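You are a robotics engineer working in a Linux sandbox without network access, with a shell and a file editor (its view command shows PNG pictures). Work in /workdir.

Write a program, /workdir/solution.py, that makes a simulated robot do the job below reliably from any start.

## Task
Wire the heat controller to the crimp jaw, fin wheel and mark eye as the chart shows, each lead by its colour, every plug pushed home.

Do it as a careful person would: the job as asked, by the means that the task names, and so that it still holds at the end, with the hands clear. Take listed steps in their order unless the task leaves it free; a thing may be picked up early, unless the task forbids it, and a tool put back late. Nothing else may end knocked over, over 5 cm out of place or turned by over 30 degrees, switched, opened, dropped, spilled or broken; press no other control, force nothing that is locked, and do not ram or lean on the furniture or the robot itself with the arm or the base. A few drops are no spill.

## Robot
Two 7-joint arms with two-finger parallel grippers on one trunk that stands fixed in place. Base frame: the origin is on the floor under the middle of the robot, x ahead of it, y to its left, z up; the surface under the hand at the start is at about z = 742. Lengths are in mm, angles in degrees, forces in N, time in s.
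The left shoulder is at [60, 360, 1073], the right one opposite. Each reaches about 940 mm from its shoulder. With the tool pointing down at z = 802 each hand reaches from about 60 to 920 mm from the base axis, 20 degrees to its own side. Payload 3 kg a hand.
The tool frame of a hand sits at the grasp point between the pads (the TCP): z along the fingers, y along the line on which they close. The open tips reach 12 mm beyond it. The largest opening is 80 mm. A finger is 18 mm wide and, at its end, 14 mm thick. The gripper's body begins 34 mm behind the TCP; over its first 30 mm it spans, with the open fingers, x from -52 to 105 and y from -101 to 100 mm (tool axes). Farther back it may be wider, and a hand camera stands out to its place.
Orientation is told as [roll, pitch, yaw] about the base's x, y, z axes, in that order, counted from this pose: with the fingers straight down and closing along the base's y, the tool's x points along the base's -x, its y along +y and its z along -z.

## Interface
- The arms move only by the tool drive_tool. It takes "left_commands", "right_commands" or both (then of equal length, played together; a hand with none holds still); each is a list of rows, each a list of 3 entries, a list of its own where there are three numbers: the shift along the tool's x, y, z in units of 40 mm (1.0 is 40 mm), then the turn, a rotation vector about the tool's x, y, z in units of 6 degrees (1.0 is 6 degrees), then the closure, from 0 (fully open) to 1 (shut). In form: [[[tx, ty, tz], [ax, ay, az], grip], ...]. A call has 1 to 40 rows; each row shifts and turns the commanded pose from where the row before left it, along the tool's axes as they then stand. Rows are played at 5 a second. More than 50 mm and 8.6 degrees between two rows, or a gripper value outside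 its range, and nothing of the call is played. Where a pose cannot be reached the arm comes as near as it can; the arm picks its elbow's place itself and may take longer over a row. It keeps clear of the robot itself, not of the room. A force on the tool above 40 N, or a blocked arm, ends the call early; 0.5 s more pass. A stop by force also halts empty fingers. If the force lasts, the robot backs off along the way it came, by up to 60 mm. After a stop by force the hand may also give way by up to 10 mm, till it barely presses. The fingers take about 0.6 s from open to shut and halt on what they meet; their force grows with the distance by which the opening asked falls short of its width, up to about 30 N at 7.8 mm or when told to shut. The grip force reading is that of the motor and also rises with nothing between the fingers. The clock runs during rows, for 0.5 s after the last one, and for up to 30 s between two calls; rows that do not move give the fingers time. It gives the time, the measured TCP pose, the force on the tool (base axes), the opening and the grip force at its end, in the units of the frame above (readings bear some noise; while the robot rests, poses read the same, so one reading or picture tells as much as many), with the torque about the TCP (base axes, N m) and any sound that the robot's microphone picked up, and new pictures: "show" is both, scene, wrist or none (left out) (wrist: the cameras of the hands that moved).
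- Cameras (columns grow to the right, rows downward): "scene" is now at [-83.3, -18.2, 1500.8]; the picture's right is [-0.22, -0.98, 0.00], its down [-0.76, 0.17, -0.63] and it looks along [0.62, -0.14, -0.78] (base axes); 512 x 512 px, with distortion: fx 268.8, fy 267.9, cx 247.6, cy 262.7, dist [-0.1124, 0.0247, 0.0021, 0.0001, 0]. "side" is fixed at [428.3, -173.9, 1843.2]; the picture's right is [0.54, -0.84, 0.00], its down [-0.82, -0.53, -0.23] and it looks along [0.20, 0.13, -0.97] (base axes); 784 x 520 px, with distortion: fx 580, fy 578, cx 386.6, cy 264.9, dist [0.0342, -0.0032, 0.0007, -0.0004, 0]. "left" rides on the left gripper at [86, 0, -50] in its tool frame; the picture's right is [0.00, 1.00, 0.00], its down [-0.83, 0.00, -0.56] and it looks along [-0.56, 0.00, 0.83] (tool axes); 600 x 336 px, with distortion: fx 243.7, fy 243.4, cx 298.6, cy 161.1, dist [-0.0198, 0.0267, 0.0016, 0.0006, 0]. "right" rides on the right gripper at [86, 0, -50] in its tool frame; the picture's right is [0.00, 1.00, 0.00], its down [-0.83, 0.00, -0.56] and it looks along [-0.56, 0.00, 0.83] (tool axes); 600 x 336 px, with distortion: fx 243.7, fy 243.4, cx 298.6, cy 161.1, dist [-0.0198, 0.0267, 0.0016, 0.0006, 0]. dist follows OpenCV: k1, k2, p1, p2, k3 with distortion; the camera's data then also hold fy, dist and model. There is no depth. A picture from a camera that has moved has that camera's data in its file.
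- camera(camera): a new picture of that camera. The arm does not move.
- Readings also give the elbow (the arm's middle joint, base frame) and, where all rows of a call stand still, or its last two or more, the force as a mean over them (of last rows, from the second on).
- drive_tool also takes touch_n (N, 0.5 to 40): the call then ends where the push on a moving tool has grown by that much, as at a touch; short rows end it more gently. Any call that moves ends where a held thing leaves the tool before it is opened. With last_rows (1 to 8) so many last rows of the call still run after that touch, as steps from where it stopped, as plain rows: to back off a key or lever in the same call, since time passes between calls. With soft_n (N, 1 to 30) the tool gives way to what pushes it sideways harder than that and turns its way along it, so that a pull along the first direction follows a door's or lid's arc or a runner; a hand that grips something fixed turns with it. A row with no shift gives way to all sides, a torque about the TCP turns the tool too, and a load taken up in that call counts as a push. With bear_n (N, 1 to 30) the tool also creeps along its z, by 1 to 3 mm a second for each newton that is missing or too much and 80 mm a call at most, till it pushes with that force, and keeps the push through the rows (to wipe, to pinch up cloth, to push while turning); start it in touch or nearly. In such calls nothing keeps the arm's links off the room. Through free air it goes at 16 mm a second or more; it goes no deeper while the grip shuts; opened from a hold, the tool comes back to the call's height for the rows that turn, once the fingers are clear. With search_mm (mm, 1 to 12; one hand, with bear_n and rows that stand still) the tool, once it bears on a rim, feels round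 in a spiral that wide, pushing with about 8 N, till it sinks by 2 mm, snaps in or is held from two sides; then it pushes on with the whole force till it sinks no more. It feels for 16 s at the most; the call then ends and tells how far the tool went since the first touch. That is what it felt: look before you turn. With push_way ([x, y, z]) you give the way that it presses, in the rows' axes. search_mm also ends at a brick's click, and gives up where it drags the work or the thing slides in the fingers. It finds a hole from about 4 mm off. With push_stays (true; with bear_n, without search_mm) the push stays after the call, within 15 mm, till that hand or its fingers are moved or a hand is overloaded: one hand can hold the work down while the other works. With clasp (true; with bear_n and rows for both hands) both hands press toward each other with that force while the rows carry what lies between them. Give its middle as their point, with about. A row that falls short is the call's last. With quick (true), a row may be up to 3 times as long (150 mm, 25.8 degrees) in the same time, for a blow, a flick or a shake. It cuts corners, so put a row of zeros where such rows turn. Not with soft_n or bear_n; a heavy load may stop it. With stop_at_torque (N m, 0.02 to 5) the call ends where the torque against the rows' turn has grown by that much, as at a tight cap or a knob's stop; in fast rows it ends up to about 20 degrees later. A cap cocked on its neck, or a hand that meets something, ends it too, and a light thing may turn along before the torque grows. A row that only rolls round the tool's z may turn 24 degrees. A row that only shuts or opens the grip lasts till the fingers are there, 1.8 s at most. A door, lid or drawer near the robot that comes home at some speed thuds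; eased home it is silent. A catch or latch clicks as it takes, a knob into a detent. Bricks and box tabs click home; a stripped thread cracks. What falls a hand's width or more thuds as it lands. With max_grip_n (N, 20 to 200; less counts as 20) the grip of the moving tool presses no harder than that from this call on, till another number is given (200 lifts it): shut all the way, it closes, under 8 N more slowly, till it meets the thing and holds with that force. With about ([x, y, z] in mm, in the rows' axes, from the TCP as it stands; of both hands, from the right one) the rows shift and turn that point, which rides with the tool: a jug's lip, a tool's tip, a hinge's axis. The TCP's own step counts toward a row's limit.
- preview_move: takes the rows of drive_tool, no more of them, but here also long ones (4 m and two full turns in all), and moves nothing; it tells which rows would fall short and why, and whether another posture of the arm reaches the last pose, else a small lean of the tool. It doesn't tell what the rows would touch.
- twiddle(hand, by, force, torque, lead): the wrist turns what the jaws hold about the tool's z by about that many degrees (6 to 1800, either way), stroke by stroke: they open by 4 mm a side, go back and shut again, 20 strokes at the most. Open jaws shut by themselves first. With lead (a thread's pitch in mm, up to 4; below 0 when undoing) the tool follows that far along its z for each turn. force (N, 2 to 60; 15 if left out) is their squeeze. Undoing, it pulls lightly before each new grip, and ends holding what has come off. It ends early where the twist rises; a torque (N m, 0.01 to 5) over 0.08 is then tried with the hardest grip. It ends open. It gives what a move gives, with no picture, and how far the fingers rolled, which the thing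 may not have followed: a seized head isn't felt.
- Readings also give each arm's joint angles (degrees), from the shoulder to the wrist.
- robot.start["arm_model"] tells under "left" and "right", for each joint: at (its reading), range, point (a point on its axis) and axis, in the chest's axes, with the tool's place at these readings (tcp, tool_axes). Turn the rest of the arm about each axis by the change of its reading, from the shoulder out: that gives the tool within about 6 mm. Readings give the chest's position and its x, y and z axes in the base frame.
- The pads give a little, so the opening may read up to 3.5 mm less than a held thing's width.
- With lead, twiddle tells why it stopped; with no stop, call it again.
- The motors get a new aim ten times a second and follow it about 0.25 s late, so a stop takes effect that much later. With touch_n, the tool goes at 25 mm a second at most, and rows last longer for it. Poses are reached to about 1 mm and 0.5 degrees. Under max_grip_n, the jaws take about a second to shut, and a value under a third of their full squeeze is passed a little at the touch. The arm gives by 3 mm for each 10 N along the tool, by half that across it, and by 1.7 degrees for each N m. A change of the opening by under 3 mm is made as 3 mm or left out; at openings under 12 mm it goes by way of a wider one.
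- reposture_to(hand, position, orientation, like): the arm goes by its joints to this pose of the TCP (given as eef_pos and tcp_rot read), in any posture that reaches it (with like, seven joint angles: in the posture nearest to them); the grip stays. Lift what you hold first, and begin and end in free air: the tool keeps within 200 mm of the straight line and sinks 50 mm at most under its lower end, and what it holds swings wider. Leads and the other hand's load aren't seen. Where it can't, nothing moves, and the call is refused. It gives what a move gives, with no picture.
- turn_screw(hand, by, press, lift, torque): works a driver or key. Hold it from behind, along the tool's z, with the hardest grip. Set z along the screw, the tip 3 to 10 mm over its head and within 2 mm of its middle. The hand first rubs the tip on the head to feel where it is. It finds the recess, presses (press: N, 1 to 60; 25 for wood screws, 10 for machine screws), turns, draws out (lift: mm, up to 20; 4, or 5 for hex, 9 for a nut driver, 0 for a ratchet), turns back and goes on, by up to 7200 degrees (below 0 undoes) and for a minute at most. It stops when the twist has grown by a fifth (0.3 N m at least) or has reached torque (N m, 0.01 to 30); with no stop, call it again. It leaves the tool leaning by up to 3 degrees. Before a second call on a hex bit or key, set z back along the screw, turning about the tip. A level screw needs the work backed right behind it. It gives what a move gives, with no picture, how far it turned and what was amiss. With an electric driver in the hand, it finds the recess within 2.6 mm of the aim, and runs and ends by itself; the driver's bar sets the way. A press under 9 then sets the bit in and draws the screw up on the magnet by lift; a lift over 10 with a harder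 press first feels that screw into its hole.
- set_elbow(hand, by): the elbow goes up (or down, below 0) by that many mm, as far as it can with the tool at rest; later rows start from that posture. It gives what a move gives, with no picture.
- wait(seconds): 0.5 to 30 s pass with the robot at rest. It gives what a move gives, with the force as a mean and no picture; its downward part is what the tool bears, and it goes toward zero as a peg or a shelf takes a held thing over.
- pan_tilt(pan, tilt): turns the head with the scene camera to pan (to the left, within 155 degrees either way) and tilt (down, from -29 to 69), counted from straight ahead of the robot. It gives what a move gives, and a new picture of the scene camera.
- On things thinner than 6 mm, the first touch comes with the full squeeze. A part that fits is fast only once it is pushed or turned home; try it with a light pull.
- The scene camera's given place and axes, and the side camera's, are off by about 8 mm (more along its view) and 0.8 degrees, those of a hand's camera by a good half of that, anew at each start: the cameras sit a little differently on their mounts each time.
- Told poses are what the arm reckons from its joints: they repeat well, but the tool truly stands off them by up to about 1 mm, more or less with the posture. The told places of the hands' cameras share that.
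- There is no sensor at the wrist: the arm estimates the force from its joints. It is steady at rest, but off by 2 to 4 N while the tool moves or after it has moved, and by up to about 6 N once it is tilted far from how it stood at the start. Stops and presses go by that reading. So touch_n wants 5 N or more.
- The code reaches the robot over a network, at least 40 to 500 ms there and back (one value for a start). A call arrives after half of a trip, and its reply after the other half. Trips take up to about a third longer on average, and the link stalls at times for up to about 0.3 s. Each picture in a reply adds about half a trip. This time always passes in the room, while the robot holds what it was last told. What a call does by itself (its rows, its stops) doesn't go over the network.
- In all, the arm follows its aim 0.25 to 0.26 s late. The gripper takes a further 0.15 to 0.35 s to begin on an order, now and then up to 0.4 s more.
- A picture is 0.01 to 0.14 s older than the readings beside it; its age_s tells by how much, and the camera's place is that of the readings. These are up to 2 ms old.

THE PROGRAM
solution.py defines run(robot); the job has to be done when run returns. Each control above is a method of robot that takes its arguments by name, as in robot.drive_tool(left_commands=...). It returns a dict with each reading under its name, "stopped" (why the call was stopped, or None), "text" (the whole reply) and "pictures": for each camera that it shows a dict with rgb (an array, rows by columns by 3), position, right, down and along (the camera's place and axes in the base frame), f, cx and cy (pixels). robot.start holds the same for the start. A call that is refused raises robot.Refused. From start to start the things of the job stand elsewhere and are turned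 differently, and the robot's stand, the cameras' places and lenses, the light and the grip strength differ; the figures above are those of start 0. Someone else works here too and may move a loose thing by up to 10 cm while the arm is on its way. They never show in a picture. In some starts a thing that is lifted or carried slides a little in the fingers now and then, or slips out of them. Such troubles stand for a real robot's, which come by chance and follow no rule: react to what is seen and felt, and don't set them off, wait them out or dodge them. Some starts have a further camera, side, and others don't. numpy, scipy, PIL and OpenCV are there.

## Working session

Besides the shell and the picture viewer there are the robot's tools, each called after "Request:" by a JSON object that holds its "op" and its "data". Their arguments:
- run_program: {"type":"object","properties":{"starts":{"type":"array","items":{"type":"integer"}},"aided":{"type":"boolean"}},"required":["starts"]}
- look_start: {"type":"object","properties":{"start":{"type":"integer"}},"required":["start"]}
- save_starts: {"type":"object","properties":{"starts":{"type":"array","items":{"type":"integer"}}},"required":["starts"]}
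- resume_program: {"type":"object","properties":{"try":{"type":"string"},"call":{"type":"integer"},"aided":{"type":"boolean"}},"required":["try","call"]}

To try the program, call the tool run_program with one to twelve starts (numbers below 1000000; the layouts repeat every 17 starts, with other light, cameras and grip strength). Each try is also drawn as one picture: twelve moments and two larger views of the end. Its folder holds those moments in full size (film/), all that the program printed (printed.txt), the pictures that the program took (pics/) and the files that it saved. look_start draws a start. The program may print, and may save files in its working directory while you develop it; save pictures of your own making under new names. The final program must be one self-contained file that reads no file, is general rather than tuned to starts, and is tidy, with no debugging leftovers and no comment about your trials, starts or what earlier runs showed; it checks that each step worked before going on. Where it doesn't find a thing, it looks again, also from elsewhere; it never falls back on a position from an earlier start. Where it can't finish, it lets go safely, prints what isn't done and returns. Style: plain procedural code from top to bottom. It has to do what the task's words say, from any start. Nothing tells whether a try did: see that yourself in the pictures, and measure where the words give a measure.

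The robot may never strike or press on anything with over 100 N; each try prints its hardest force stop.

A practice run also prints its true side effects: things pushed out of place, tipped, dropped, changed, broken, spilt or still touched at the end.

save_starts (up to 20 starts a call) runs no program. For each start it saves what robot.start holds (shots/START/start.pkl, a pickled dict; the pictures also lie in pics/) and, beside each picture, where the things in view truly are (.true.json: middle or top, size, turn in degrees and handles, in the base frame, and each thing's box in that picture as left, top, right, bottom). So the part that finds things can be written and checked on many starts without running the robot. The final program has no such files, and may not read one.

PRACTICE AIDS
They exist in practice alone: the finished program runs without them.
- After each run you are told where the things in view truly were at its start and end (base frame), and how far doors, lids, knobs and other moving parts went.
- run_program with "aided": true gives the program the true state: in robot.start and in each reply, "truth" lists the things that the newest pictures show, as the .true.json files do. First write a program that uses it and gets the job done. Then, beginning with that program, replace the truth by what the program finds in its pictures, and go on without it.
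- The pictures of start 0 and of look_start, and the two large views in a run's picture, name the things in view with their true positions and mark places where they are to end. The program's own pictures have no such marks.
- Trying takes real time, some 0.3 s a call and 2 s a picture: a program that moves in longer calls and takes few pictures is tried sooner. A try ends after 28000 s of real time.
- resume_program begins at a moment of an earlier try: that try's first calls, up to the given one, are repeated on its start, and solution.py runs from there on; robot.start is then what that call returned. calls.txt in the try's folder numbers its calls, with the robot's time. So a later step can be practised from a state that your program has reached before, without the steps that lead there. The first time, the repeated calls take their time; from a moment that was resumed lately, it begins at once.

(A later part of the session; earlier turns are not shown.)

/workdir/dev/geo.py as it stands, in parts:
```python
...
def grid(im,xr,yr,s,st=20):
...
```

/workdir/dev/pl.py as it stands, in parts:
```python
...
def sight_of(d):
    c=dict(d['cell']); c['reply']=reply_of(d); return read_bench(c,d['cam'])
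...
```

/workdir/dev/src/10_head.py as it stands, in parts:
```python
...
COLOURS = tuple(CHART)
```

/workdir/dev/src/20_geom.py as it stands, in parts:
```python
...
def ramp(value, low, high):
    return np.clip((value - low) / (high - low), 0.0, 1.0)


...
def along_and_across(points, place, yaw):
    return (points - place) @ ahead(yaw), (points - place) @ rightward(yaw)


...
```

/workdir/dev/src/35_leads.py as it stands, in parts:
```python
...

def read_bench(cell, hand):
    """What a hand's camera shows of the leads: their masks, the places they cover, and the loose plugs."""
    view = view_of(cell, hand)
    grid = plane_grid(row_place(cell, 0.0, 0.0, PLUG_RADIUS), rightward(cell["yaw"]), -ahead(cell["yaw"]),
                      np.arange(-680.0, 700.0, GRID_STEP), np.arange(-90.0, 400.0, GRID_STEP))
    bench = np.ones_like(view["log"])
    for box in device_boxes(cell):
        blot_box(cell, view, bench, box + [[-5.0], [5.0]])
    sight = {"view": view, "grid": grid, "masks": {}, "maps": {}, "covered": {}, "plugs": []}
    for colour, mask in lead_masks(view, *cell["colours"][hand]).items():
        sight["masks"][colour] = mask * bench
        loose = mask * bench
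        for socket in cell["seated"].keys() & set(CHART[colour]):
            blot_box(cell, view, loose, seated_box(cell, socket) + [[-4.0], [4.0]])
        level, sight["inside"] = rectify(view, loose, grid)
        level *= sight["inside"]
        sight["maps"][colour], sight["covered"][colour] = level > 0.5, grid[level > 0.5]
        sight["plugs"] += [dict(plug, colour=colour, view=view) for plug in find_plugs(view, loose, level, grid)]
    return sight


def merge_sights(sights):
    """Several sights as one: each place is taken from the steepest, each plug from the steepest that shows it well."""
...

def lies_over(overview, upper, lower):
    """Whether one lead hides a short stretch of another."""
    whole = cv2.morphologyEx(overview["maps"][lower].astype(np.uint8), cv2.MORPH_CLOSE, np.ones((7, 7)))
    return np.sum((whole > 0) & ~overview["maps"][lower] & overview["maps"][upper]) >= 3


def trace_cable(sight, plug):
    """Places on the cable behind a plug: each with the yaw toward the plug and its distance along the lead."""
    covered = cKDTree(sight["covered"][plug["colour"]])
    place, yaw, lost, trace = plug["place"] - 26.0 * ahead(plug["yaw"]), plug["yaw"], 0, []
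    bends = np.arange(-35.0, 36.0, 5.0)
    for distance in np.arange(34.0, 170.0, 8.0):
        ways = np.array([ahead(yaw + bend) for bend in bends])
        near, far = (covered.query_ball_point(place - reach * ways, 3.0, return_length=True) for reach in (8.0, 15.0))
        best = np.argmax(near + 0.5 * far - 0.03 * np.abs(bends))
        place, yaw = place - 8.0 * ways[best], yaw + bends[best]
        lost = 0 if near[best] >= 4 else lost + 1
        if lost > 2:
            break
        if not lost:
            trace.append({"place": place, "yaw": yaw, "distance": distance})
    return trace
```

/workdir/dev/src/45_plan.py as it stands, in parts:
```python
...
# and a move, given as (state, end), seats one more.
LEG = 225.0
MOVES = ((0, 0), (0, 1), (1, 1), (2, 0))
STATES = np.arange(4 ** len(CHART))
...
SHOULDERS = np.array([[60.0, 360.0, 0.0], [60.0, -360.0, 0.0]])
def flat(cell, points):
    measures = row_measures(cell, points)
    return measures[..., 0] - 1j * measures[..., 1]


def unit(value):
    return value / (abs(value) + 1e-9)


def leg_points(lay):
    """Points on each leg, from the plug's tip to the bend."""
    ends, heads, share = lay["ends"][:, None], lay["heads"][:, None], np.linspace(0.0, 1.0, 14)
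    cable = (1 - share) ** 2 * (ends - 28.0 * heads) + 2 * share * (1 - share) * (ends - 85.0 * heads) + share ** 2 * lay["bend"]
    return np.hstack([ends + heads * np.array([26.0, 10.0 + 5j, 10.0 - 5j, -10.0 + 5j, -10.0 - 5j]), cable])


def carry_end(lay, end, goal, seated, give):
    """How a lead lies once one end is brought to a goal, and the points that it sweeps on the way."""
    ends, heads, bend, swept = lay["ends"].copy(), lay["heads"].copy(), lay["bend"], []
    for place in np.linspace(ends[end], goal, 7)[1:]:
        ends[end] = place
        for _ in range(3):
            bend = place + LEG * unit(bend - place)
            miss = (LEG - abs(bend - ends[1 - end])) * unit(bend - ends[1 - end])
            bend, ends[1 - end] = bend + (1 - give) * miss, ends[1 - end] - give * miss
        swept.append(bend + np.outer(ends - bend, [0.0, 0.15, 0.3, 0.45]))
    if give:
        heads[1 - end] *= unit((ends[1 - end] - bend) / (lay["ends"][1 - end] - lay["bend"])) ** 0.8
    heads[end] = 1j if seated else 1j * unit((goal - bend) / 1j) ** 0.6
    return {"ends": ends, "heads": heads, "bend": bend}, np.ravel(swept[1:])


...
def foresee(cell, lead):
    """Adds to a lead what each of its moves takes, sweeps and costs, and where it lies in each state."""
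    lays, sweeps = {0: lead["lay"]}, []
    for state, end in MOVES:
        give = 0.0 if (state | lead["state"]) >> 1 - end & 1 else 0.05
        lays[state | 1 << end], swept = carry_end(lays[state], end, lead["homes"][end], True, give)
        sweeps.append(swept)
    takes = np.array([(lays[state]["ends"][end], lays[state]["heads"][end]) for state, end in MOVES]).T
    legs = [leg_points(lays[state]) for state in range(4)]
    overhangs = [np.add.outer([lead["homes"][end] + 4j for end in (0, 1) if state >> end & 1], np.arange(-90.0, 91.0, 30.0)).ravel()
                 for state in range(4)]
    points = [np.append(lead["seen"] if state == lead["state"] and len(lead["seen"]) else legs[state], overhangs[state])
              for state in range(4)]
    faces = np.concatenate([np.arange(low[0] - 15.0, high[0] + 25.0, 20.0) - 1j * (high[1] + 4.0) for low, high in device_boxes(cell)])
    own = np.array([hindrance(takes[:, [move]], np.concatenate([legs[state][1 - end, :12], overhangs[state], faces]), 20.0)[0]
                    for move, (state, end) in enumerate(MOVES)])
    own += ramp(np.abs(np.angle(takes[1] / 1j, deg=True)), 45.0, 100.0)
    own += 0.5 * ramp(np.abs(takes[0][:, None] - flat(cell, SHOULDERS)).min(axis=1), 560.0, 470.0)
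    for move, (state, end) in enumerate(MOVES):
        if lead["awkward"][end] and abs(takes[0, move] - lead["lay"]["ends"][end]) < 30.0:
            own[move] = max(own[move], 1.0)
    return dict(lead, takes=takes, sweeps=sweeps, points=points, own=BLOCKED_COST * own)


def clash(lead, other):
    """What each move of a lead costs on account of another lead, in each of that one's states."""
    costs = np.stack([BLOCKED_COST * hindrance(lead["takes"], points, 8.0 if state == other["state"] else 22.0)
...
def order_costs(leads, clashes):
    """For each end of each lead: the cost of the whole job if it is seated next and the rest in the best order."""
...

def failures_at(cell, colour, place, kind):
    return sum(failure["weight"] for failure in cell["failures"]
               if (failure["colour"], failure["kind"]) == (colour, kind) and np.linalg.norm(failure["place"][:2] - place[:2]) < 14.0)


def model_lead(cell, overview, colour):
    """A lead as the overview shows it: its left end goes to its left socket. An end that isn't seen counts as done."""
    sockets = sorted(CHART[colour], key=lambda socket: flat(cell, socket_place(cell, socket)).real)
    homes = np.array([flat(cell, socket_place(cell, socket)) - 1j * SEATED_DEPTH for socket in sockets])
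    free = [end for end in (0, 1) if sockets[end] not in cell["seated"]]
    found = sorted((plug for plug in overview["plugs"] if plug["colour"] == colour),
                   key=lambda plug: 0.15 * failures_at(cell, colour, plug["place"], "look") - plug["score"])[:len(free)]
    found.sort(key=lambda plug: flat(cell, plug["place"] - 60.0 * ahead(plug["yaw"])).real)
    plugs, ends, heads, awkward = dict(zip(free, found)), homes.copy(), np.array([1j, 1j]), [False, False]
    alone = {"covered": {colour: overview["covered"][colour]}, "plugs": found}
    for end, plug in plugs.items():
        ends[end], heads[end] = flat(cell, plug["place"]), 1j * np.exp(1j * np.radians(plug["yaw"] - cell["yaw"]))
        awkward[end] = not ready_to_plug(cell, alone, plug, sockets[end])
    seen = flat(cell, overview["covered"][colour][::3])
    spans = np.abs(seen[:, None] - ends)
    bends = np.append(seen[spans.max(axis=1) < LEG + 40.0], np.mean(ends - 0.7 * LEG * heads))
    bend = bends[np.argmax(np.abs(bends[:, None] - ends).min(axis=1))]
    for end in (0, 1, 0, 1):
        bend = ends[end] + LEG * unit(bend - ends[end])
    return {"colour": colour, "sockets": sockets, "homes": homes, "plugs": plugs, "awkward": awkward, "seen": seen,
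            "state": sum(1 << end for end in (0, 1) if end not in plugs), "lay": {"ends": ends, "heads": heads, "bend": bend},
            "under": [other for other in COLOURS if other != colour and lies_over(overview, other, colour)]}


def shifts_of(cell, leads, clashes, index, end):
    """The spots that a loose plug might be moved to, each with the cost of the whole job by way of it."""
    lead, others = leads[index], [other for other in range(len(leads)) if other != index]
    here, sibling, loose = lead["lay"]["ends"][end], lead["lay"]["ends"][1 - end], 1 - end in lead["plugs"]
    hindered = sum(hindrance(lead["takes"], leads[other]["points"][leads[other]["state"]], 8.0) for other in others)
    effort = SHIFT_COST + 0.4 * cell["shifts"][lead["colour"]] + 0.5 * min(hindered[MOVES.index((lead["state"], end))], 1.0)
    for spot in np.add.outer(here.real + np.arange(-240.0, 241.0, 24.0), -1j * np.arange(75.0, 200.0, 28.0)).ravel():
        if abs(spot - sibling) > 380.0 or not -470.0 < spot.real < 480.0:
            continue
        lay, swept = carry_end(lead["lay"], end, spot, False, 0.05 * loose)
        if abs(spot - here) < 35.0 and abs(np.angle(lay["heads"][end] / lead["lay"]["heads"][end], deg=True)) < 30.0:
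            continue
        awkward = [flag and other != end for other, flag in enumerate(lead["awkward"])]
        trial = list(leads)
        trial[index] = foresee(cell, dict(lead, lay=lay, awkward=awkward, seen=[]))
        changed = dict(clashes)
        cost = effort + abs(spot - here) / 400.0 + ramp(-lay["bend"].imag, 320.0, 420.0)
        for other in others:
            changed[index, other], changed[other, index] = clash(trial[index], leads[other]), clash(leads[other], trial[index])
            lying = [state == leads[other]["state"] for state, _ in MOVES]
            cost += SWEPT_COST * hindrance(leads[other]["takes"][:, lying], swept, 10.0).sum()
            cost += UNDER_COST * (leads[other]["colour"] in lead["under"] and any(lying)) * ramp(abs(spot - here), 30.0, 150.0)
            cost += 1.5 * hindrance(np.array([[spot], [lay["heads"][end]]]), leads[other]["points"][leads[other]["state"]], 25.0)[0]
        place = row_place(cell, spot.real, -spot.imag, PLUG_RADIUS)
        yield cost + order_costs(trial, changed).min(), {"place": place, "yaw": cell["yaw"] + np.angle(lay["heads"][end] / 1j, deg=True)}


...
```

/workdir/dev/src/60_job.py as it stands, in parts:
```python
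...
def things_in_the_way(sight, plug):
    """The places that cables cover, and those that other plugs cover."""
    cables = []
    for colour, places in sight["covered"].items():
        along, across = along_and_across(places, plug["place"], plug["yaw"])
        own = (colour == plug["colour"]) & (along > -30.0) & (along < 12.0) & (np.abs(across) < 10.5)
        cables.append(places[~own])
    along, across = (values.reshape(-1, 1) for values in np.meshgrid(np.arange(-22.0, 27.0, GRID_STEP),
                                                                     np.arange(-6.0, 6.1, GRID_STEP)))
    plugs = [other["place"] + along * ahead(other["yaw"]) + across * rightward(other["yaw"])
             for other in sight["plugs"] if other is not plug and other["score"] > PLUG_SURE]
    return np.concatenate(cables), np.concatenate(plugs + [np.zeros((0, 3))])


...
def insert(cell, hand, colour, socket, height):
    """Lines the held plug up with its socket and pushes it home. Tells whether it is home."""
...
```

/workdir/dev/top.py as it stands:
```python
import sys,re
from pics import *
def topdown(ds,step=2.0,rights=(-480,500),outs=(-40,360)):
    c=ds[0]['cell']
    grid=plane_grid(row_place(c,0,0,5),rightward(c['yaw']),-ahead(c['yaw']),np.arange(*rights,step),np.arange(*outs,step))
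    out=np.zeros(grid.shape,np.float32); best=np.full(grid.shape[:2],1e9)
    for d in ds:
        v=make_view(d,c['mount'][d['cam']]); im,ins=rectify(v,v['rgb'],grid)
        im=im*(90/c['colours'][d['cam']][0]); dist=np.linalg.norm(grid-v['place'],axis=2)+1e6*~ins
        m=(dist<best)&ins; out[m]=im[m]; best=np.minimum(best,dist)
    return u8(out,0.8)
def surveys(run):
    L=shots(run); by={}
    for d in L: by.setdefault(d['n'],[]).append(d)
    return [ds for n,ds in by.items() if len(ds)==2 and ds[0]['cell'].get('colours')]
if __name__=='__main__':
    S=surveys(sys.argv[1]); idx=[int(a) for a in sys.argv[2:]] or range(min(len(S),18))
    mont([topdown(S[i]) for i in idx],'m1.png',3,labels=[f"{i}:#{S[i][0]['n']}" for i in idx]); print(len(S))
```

View /workdir/dev/m1.png

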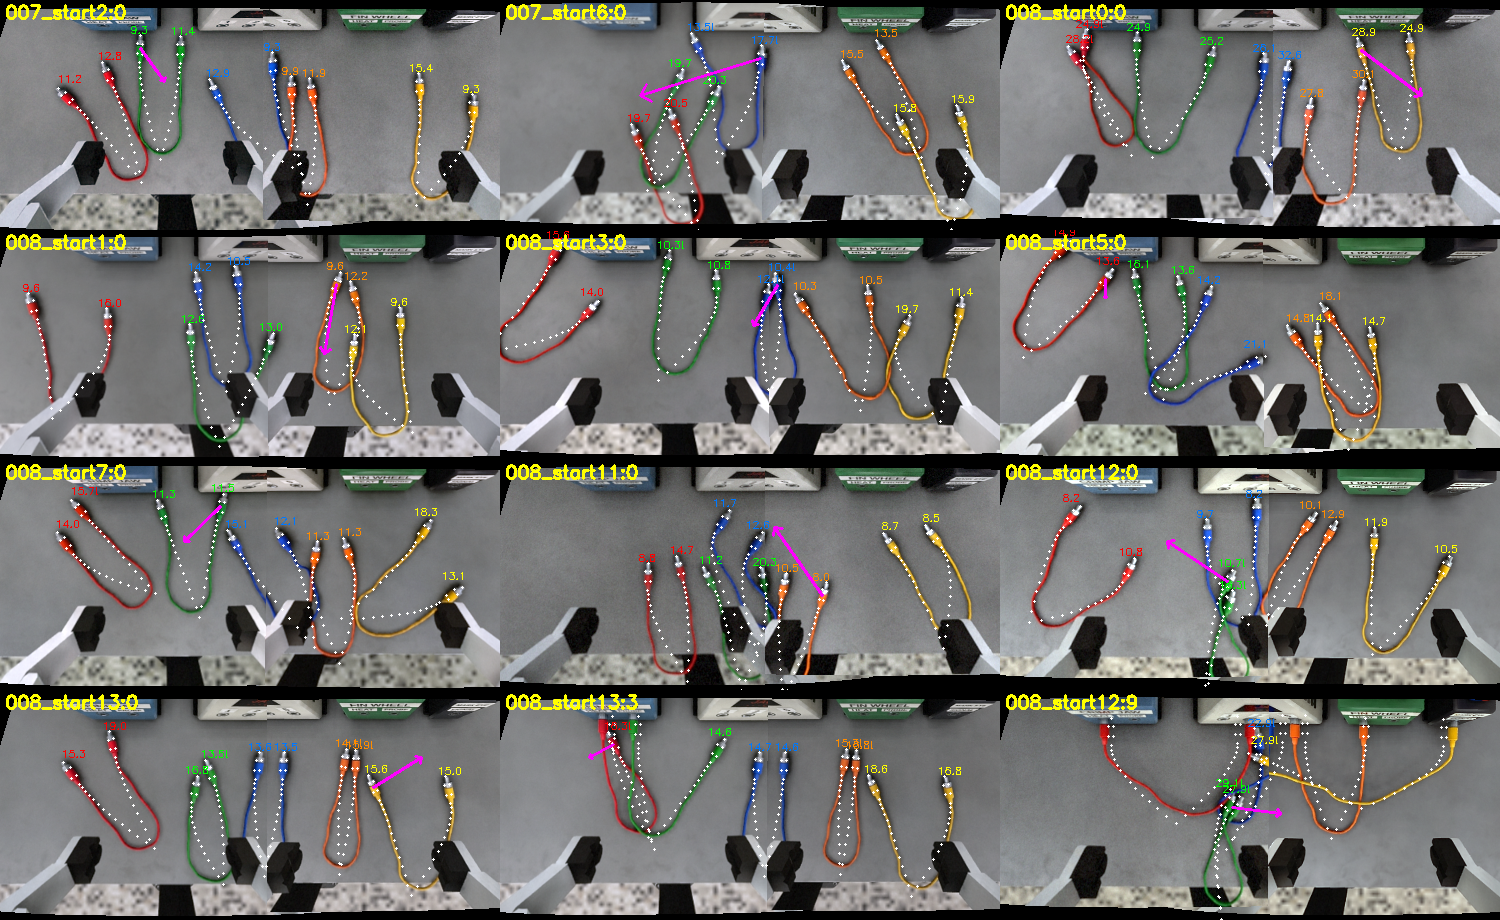

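```bash
cd /workdir/dev; python - <<'E'
p='src/45_plan.py'; s=open(p).read()
a=s.index('def leg_points'); b=s.index('def carry_end')
s=s[:a]+'''def leg_points(lay):
    """Points on each leg, from the plug's tip to the middle of the bend."""
    ends, heads, bend, share = lay["ends"][:, None], lay["heads"][:, None], lay["bend"], np.linspace(0.0, 1.0, 14)
    beside = bend + BEND_WIDTH * unit(np.sum(ends - bend)) * np.array([[1j], [-1j]])
    cable = ((1 - share) ** 3 * (ends - 28.0 * heads) + 3 * share * (1 - share) ** 2 * (ends - 90.0 * heads)
             + 3 * share ** 2 * (1 - share) * beside + share ** 3 * bend)
    return np.hstack([ends + heads * np.array([26.0, 10.0 + 5j, 10.0 - 5j, -10.0 + 5j, -10.0 - 5j]), cable])


'''+s[b:]
s=s.replace('LEG = 225.0\n','LEG = 228.0\nBEND_WIDTH = 62.0\n')
s=s.replace('if abs(spot - sibling) > 380.0 or not -470.0 < spot.real < 480.0:','if abs(spot - sibling) > 380.0 or abs(spot.real) > 470.0 or (spot - sibling).real * (2 * end - 1) < 20.0:')
open(p,'w').write(s)
E
cat >> pl.py <<'E'
def explain(ds):
    c=dict(ds[0]['cell']); c.setdefault('failures',[]); c.setdefault('shifts',dict.fromkeys(COLOURS,0))
    ov=merge_sights([sight_of(d) for d in ds]); leads=[foresee(c,model_lead(c,ov,k)) for k in COLOURS]; cl={(i,j):clash(a,b) for i,a in enumerate(leads) for j,b in enumerate(leads) if i!=j}
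    out=[]
    while any(l['state']!=3 for l in leads):
        C=order_costs(leads,cl); i,e=np.unravel_index(np.argmin(C),C.shape); l=leads[i]; m=MOVES.index((l['state'],e)); t=l['takes'][:,m]
        out.append(f"{l['colour'][0]}{'LR'[e]}({t[0].real:.0f},{-t[0].imag:.0f},{np.angle(t[1]/1j,deg=True):.0f}) own{l['own'][m]:.1f} "+''.join(f"{leads[j]['colour'][0]}{cl[i,j][m,leads[j]['state']]:.1f}" for j in range(5) if j!=i and cl[i,j][m,leads[j]['state']]>.1))
        l['state']|=1<<e
    print('; '.join(out))
E
python - <<'E'
import sys; sys.path.insert(0,'/workdir/dev'); 
import os; os.chdir('/workdir/dev')
from pl import *
for r in ('007_start2','008_start0','008_start1','008_start13','008_start7'): explain(surveys(r)[0])
E
```

```text
gL(-240,38,-1) own1.8 ; rL(-385,135,45) own0.0 ; bR(26,72,3) own0.0 ; oL(64,119,2) own1.0 r0.5; bL(-89,124,43) own0.0 ; gR(-158,34,-7) own2.5 ; rR(-309,67,21) own2.5 g0.2; oR(117,89,-21) own0.5 ; yL(318,112,3) own0.0 ; yR(423,153,-51) own0.3 
yR(300,33,7) own2.4 ; rL(-349,25,-8) own2.5 o0.2; oR(204,126,-9) own0.3 r0.5y2.5; oL(89,154,28) own0.4 r0.7; gL(-246,31,-1) own2.5 r2.5; bR(54,88,-9) own0.0 o1.3; bL(3,65,30) own0.0 o0.3; gR(-100,59,-19) own0.0 ; rR(-371,51,37) own2.5 ; yL(201,39,23) own1.6 b2.5o2.5
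rL(-454,92,18) own0.0 ; oL(152,50,-21) own2.2 ; oR(192,58,-1) own0.3 y0.4; yR(280,121,1) own0.0 ; bR(-46,39,9) own1.5 g0.7; yL(180,170,23) own0.2 b0.8o2.4; bL(-126,48,47) own0.8 ; gR(18,172,-21) own0.0 ; rR(-287,111,-33) own0.2 g0.7; gL(-152,143,53) own0.3 
bL(-4,91,-9) own0.0 ; gR(-100,105,20) own2.5 ; yL(227,135,24) own0.5 o0.9; bR(56,67,-19) own2.5 y0.1; yR(377,137,-36) own0.2 ; oL(169,84,-10) own2.5 ; rR(-296,49,14) own0.7 g0.3; gL(-148,115,29) own0.0 ; rL(-378,105,49) own0.2 ; oR(197,72,-26) own2.5 
oL(111,128,-10) own0.0 r0.5; oR(149,71,-22) own0.0 r0.3; bR(46,100,33) own0.0 o0.1; bL(-51,106,48) own0.1 g0.1; gR(-78,34,-13) own2.2 b1.8; rR(-359,40,42) own2.5 ; gL(-197,43,24) own1.9 ; rL(-388,107,42) own0.0 ; yL(327,82,-33) own0.0 ; yR(381,210,-71) own2.0 
```

```bash
cd /workdir/dev; python - <<'E'
p='src/45_plan.py'; s=open(p).read()
s=s.replace('lead["homes"][end] + 4j','lead["homes"][end] + 14j').replace('(high[1] + 4.0)','(high[1] - 6.0)')
s=s.replace('''    own += ramp(np.abs(np.angle(takes[1] / 1j, deg=True)), 45.0, 100.0)
    own += 0.5 * ramp(np.abs(takes[0][:, None] - flat(cell, SHOULDERS)).min(axis=1), 560.0, 470.0)
    for move, (state, end) in enumerate(MOVES):
        if lead["awkward"][end] and abs(takes[0, move] - lead["lay"]["ends"][end]) < 30.0:
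            own[move] = max(own[move], 1.0)
''','''    for move, (state, end) in enumerate(MOVES):
        if state == lead["state"] and len(lead["seen"]):
            own[move] = lead["awkward"][end]
        elif lead["awkward"][end] and abs(takes[0, move] - lead["lay"]["ends"][end]) < 20.0:
            own[move] = max(own[move], 1.0 if state == lead["state"] else 0.5)
    own += ramp(np.abs(np.angle(takes[1] / 1j, deg=True)), 50.0, 110.0)
    own += 0.4 * ramp(np.abs(takes[0][:, None] - flat(cell, SHOULDERS)).min(axis=1), 550.0, 470.0)
''')
s=s.replace('''    spans = np.abs(seen[:, None] - ends)
    bends = np.append(seen[spans.max(axis=1) < LEG + 40.0], np.mean(ends - 0.7 * LEG * heads))
''','''    spans = np.abs(seen[:, None] - ends)
    bends = np.append(seen[spans.max(axis=1) < LEG + 40.0], np.mean(ends - 0.7 * LEG * heads))
    seen = seen[spans.sum(axis=1) < 2 * LEG + 90.0]
''')
open(p,'w').write(s)
p='src/35_leads.py'; s=open(p).read()
a=s.index('def lies_over'); b=s.index('def trace_cable')
s=s[:a]+'''def lies_over(overview, upper, lower):
    """Whether one lead lies across another, so that the picture shows that one in pieces."""
    pieces, near = number_pieces(overview["maps"][lower], 30).astype(np.float32), np.ones((9, 9))
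    highest, lowest = cv2.dilate(pieces, near), cv2.erode(np.where(pieces > 0, pieces, np.float32(1e6)), near)
    return np.sum((highest > lowest) & (number_pieces(overview["maps"][upper], 120) > 0)) >= 3


'''+s[b:]
s=s.replace('''def read_bench(''','''def number_pieces(covered, least):
    """A number for each connected piece of a map; 0 for the ground and for specks of fewer cells than least."""
    _, numbers, measures, _ = cv2.connectedComponentsWithStats(covered.astype(np.uint8))
    return numbers * (measures[:, cv2.CC_STAT_AREA] >= least)[numbers]


def read_bench(''')
s=s.replace('''        sight["maps"][colour], sight["covered"][colour] = level > 0.5, grid[level > 0.5]
''','''        sight["maps"][colour] = number_pieces(level > 0.5, 8) > 0
        sight["covered"][colour] = grid[sight["maps"][colour]]
''')
open(p,'w').write(s)
p='src/60_job.py'; s=open(p).read()
s=s.replace('''    cables = []
    for colour, places in sight["covered"].items():
        along, across = along_and_across(places, plug["place"], plug["yaw"])
        own = (colour == plug["colour"]) & (along > -30.0) & (along < 12.0) & (np.abs(across) < 10.5)
        cables.append(places[~own])
''','''    cables = np.concatenate(list(sight["covered"].values()))
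    along, across = along_and_across(cables, plug["place"], plug["yaw"])
    cables = cables[(along < -30.0) | (along > 12.0) | (np.abs(across) > 10.5)]
''').replace('return np.concatenate(cables), np','return cables, np')
open(p,'w').write(s)
E
python - <<'E'
import sys; sys.path.insert(0,'/workdir/dev'); 
import os; os.chdir('/workdir/dev')
from pl import *
for r in ('007_start2','008_start0','008_start1','008_start13','008_start7'): explain(surveys(r)[0])
E
python pl.py 007_start2:0 007_start6:0 008_start0:0 008_start1:0 008_start3:0 008_start5:0 008_start7:0 008_start11:0 008_start12:0 008_start13:0 008_start13:3 008_start12:9
```

```text
yR(424,156,-2) own0.0 ; bR(26,72,3) own0.0 ; oR(104,123,10) own0.0 ; oL(57,106,37) own0.0 ; yL(309,91,40) own0.0 ; bL(-89,124,43) own0.0 ; gR(-159,38,-1) own0.0 ; gL(-241,34,10) own1.4 ; rR(-304,90,24) own0.0 ; rL(-387,134,69) own0.8 
gL(-246,31,-1) own0.0 ; gR(-100,59,-19) own0.0 ; yR(300,33,7) own0.0 ; bL(5,73,-5) own0.0 ; oL(98,163,-9) own0.3 ; yL(201,39,23) own0.6 o1.5; rL(-349,25,-8) own2.5 g2.5; rR(-371,51,37) own1.2 ; oR(211,113,-50) own0.0 y1.2; bR(64,65,-28) own2.5 o2.5
yR(280,121,1) own0.0 ; bR(-46,39,9) own0.0 g0.7; yL(180,170,23) own0.1 b0.8o2.5; oL(152,50,-21) own0.0 ; bL(-126,48,47) own0.0 ; oR(192,58,-1) own0.0 ; gR(18,172,-21) own0.0 ; gL(-152,143,53) own0.1 ; rR(-304,123,5) own0.0 ; rL(-454,90,70) own0.8 
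gL(-131,138,-11) own0.0 ; gR(-95,88,-21) own1.2 ; rR(-296,49,14) own0.0 g0.8; rL(-378,105,49) own0.0 ; bL(-4,91,-9) own0.0 ; yL(227,135,24) own0.3 o0.8; bR(56,67,-19) own2.5 y0.1; yR(377,137,-36) own0.0 ; oR(191,86,-2) own2.5 ; oL(165,60,7) own0.0 
gR(-78,34,-13) own0.0 ; gL(-197,43,24) own1.3 ; rL(-390,106,38) own0.0 ; oL(111,128,-10) own0.0 ; oR(185,103,-21) own0.0 ; bR(46,100,33) own0.0 o0.2; yL(327,82,-33) own0.0 ; yR(381,210,-71) own1.5 ; bL(-51,106,48) own0.0 g1.3; rR(-348,51,43) own1.2 g0.3
1.4 {}
1.5 {'green': ['red'], 'orange': ['yellow']}
1.4 {'orange': ['green']}
1.6 {'orange': ['yellow']}
1.5 {'yellow': ['orange'], 'orange': ['yellow']}
1.6 {'green': ['blue'], 'orange': ['yellow']}
1.4 {}
1.4 {}
1.4 {}
1.3 {}
1.1 {'red': ['green']}
0.5 {'orange': ['yellow']}
```

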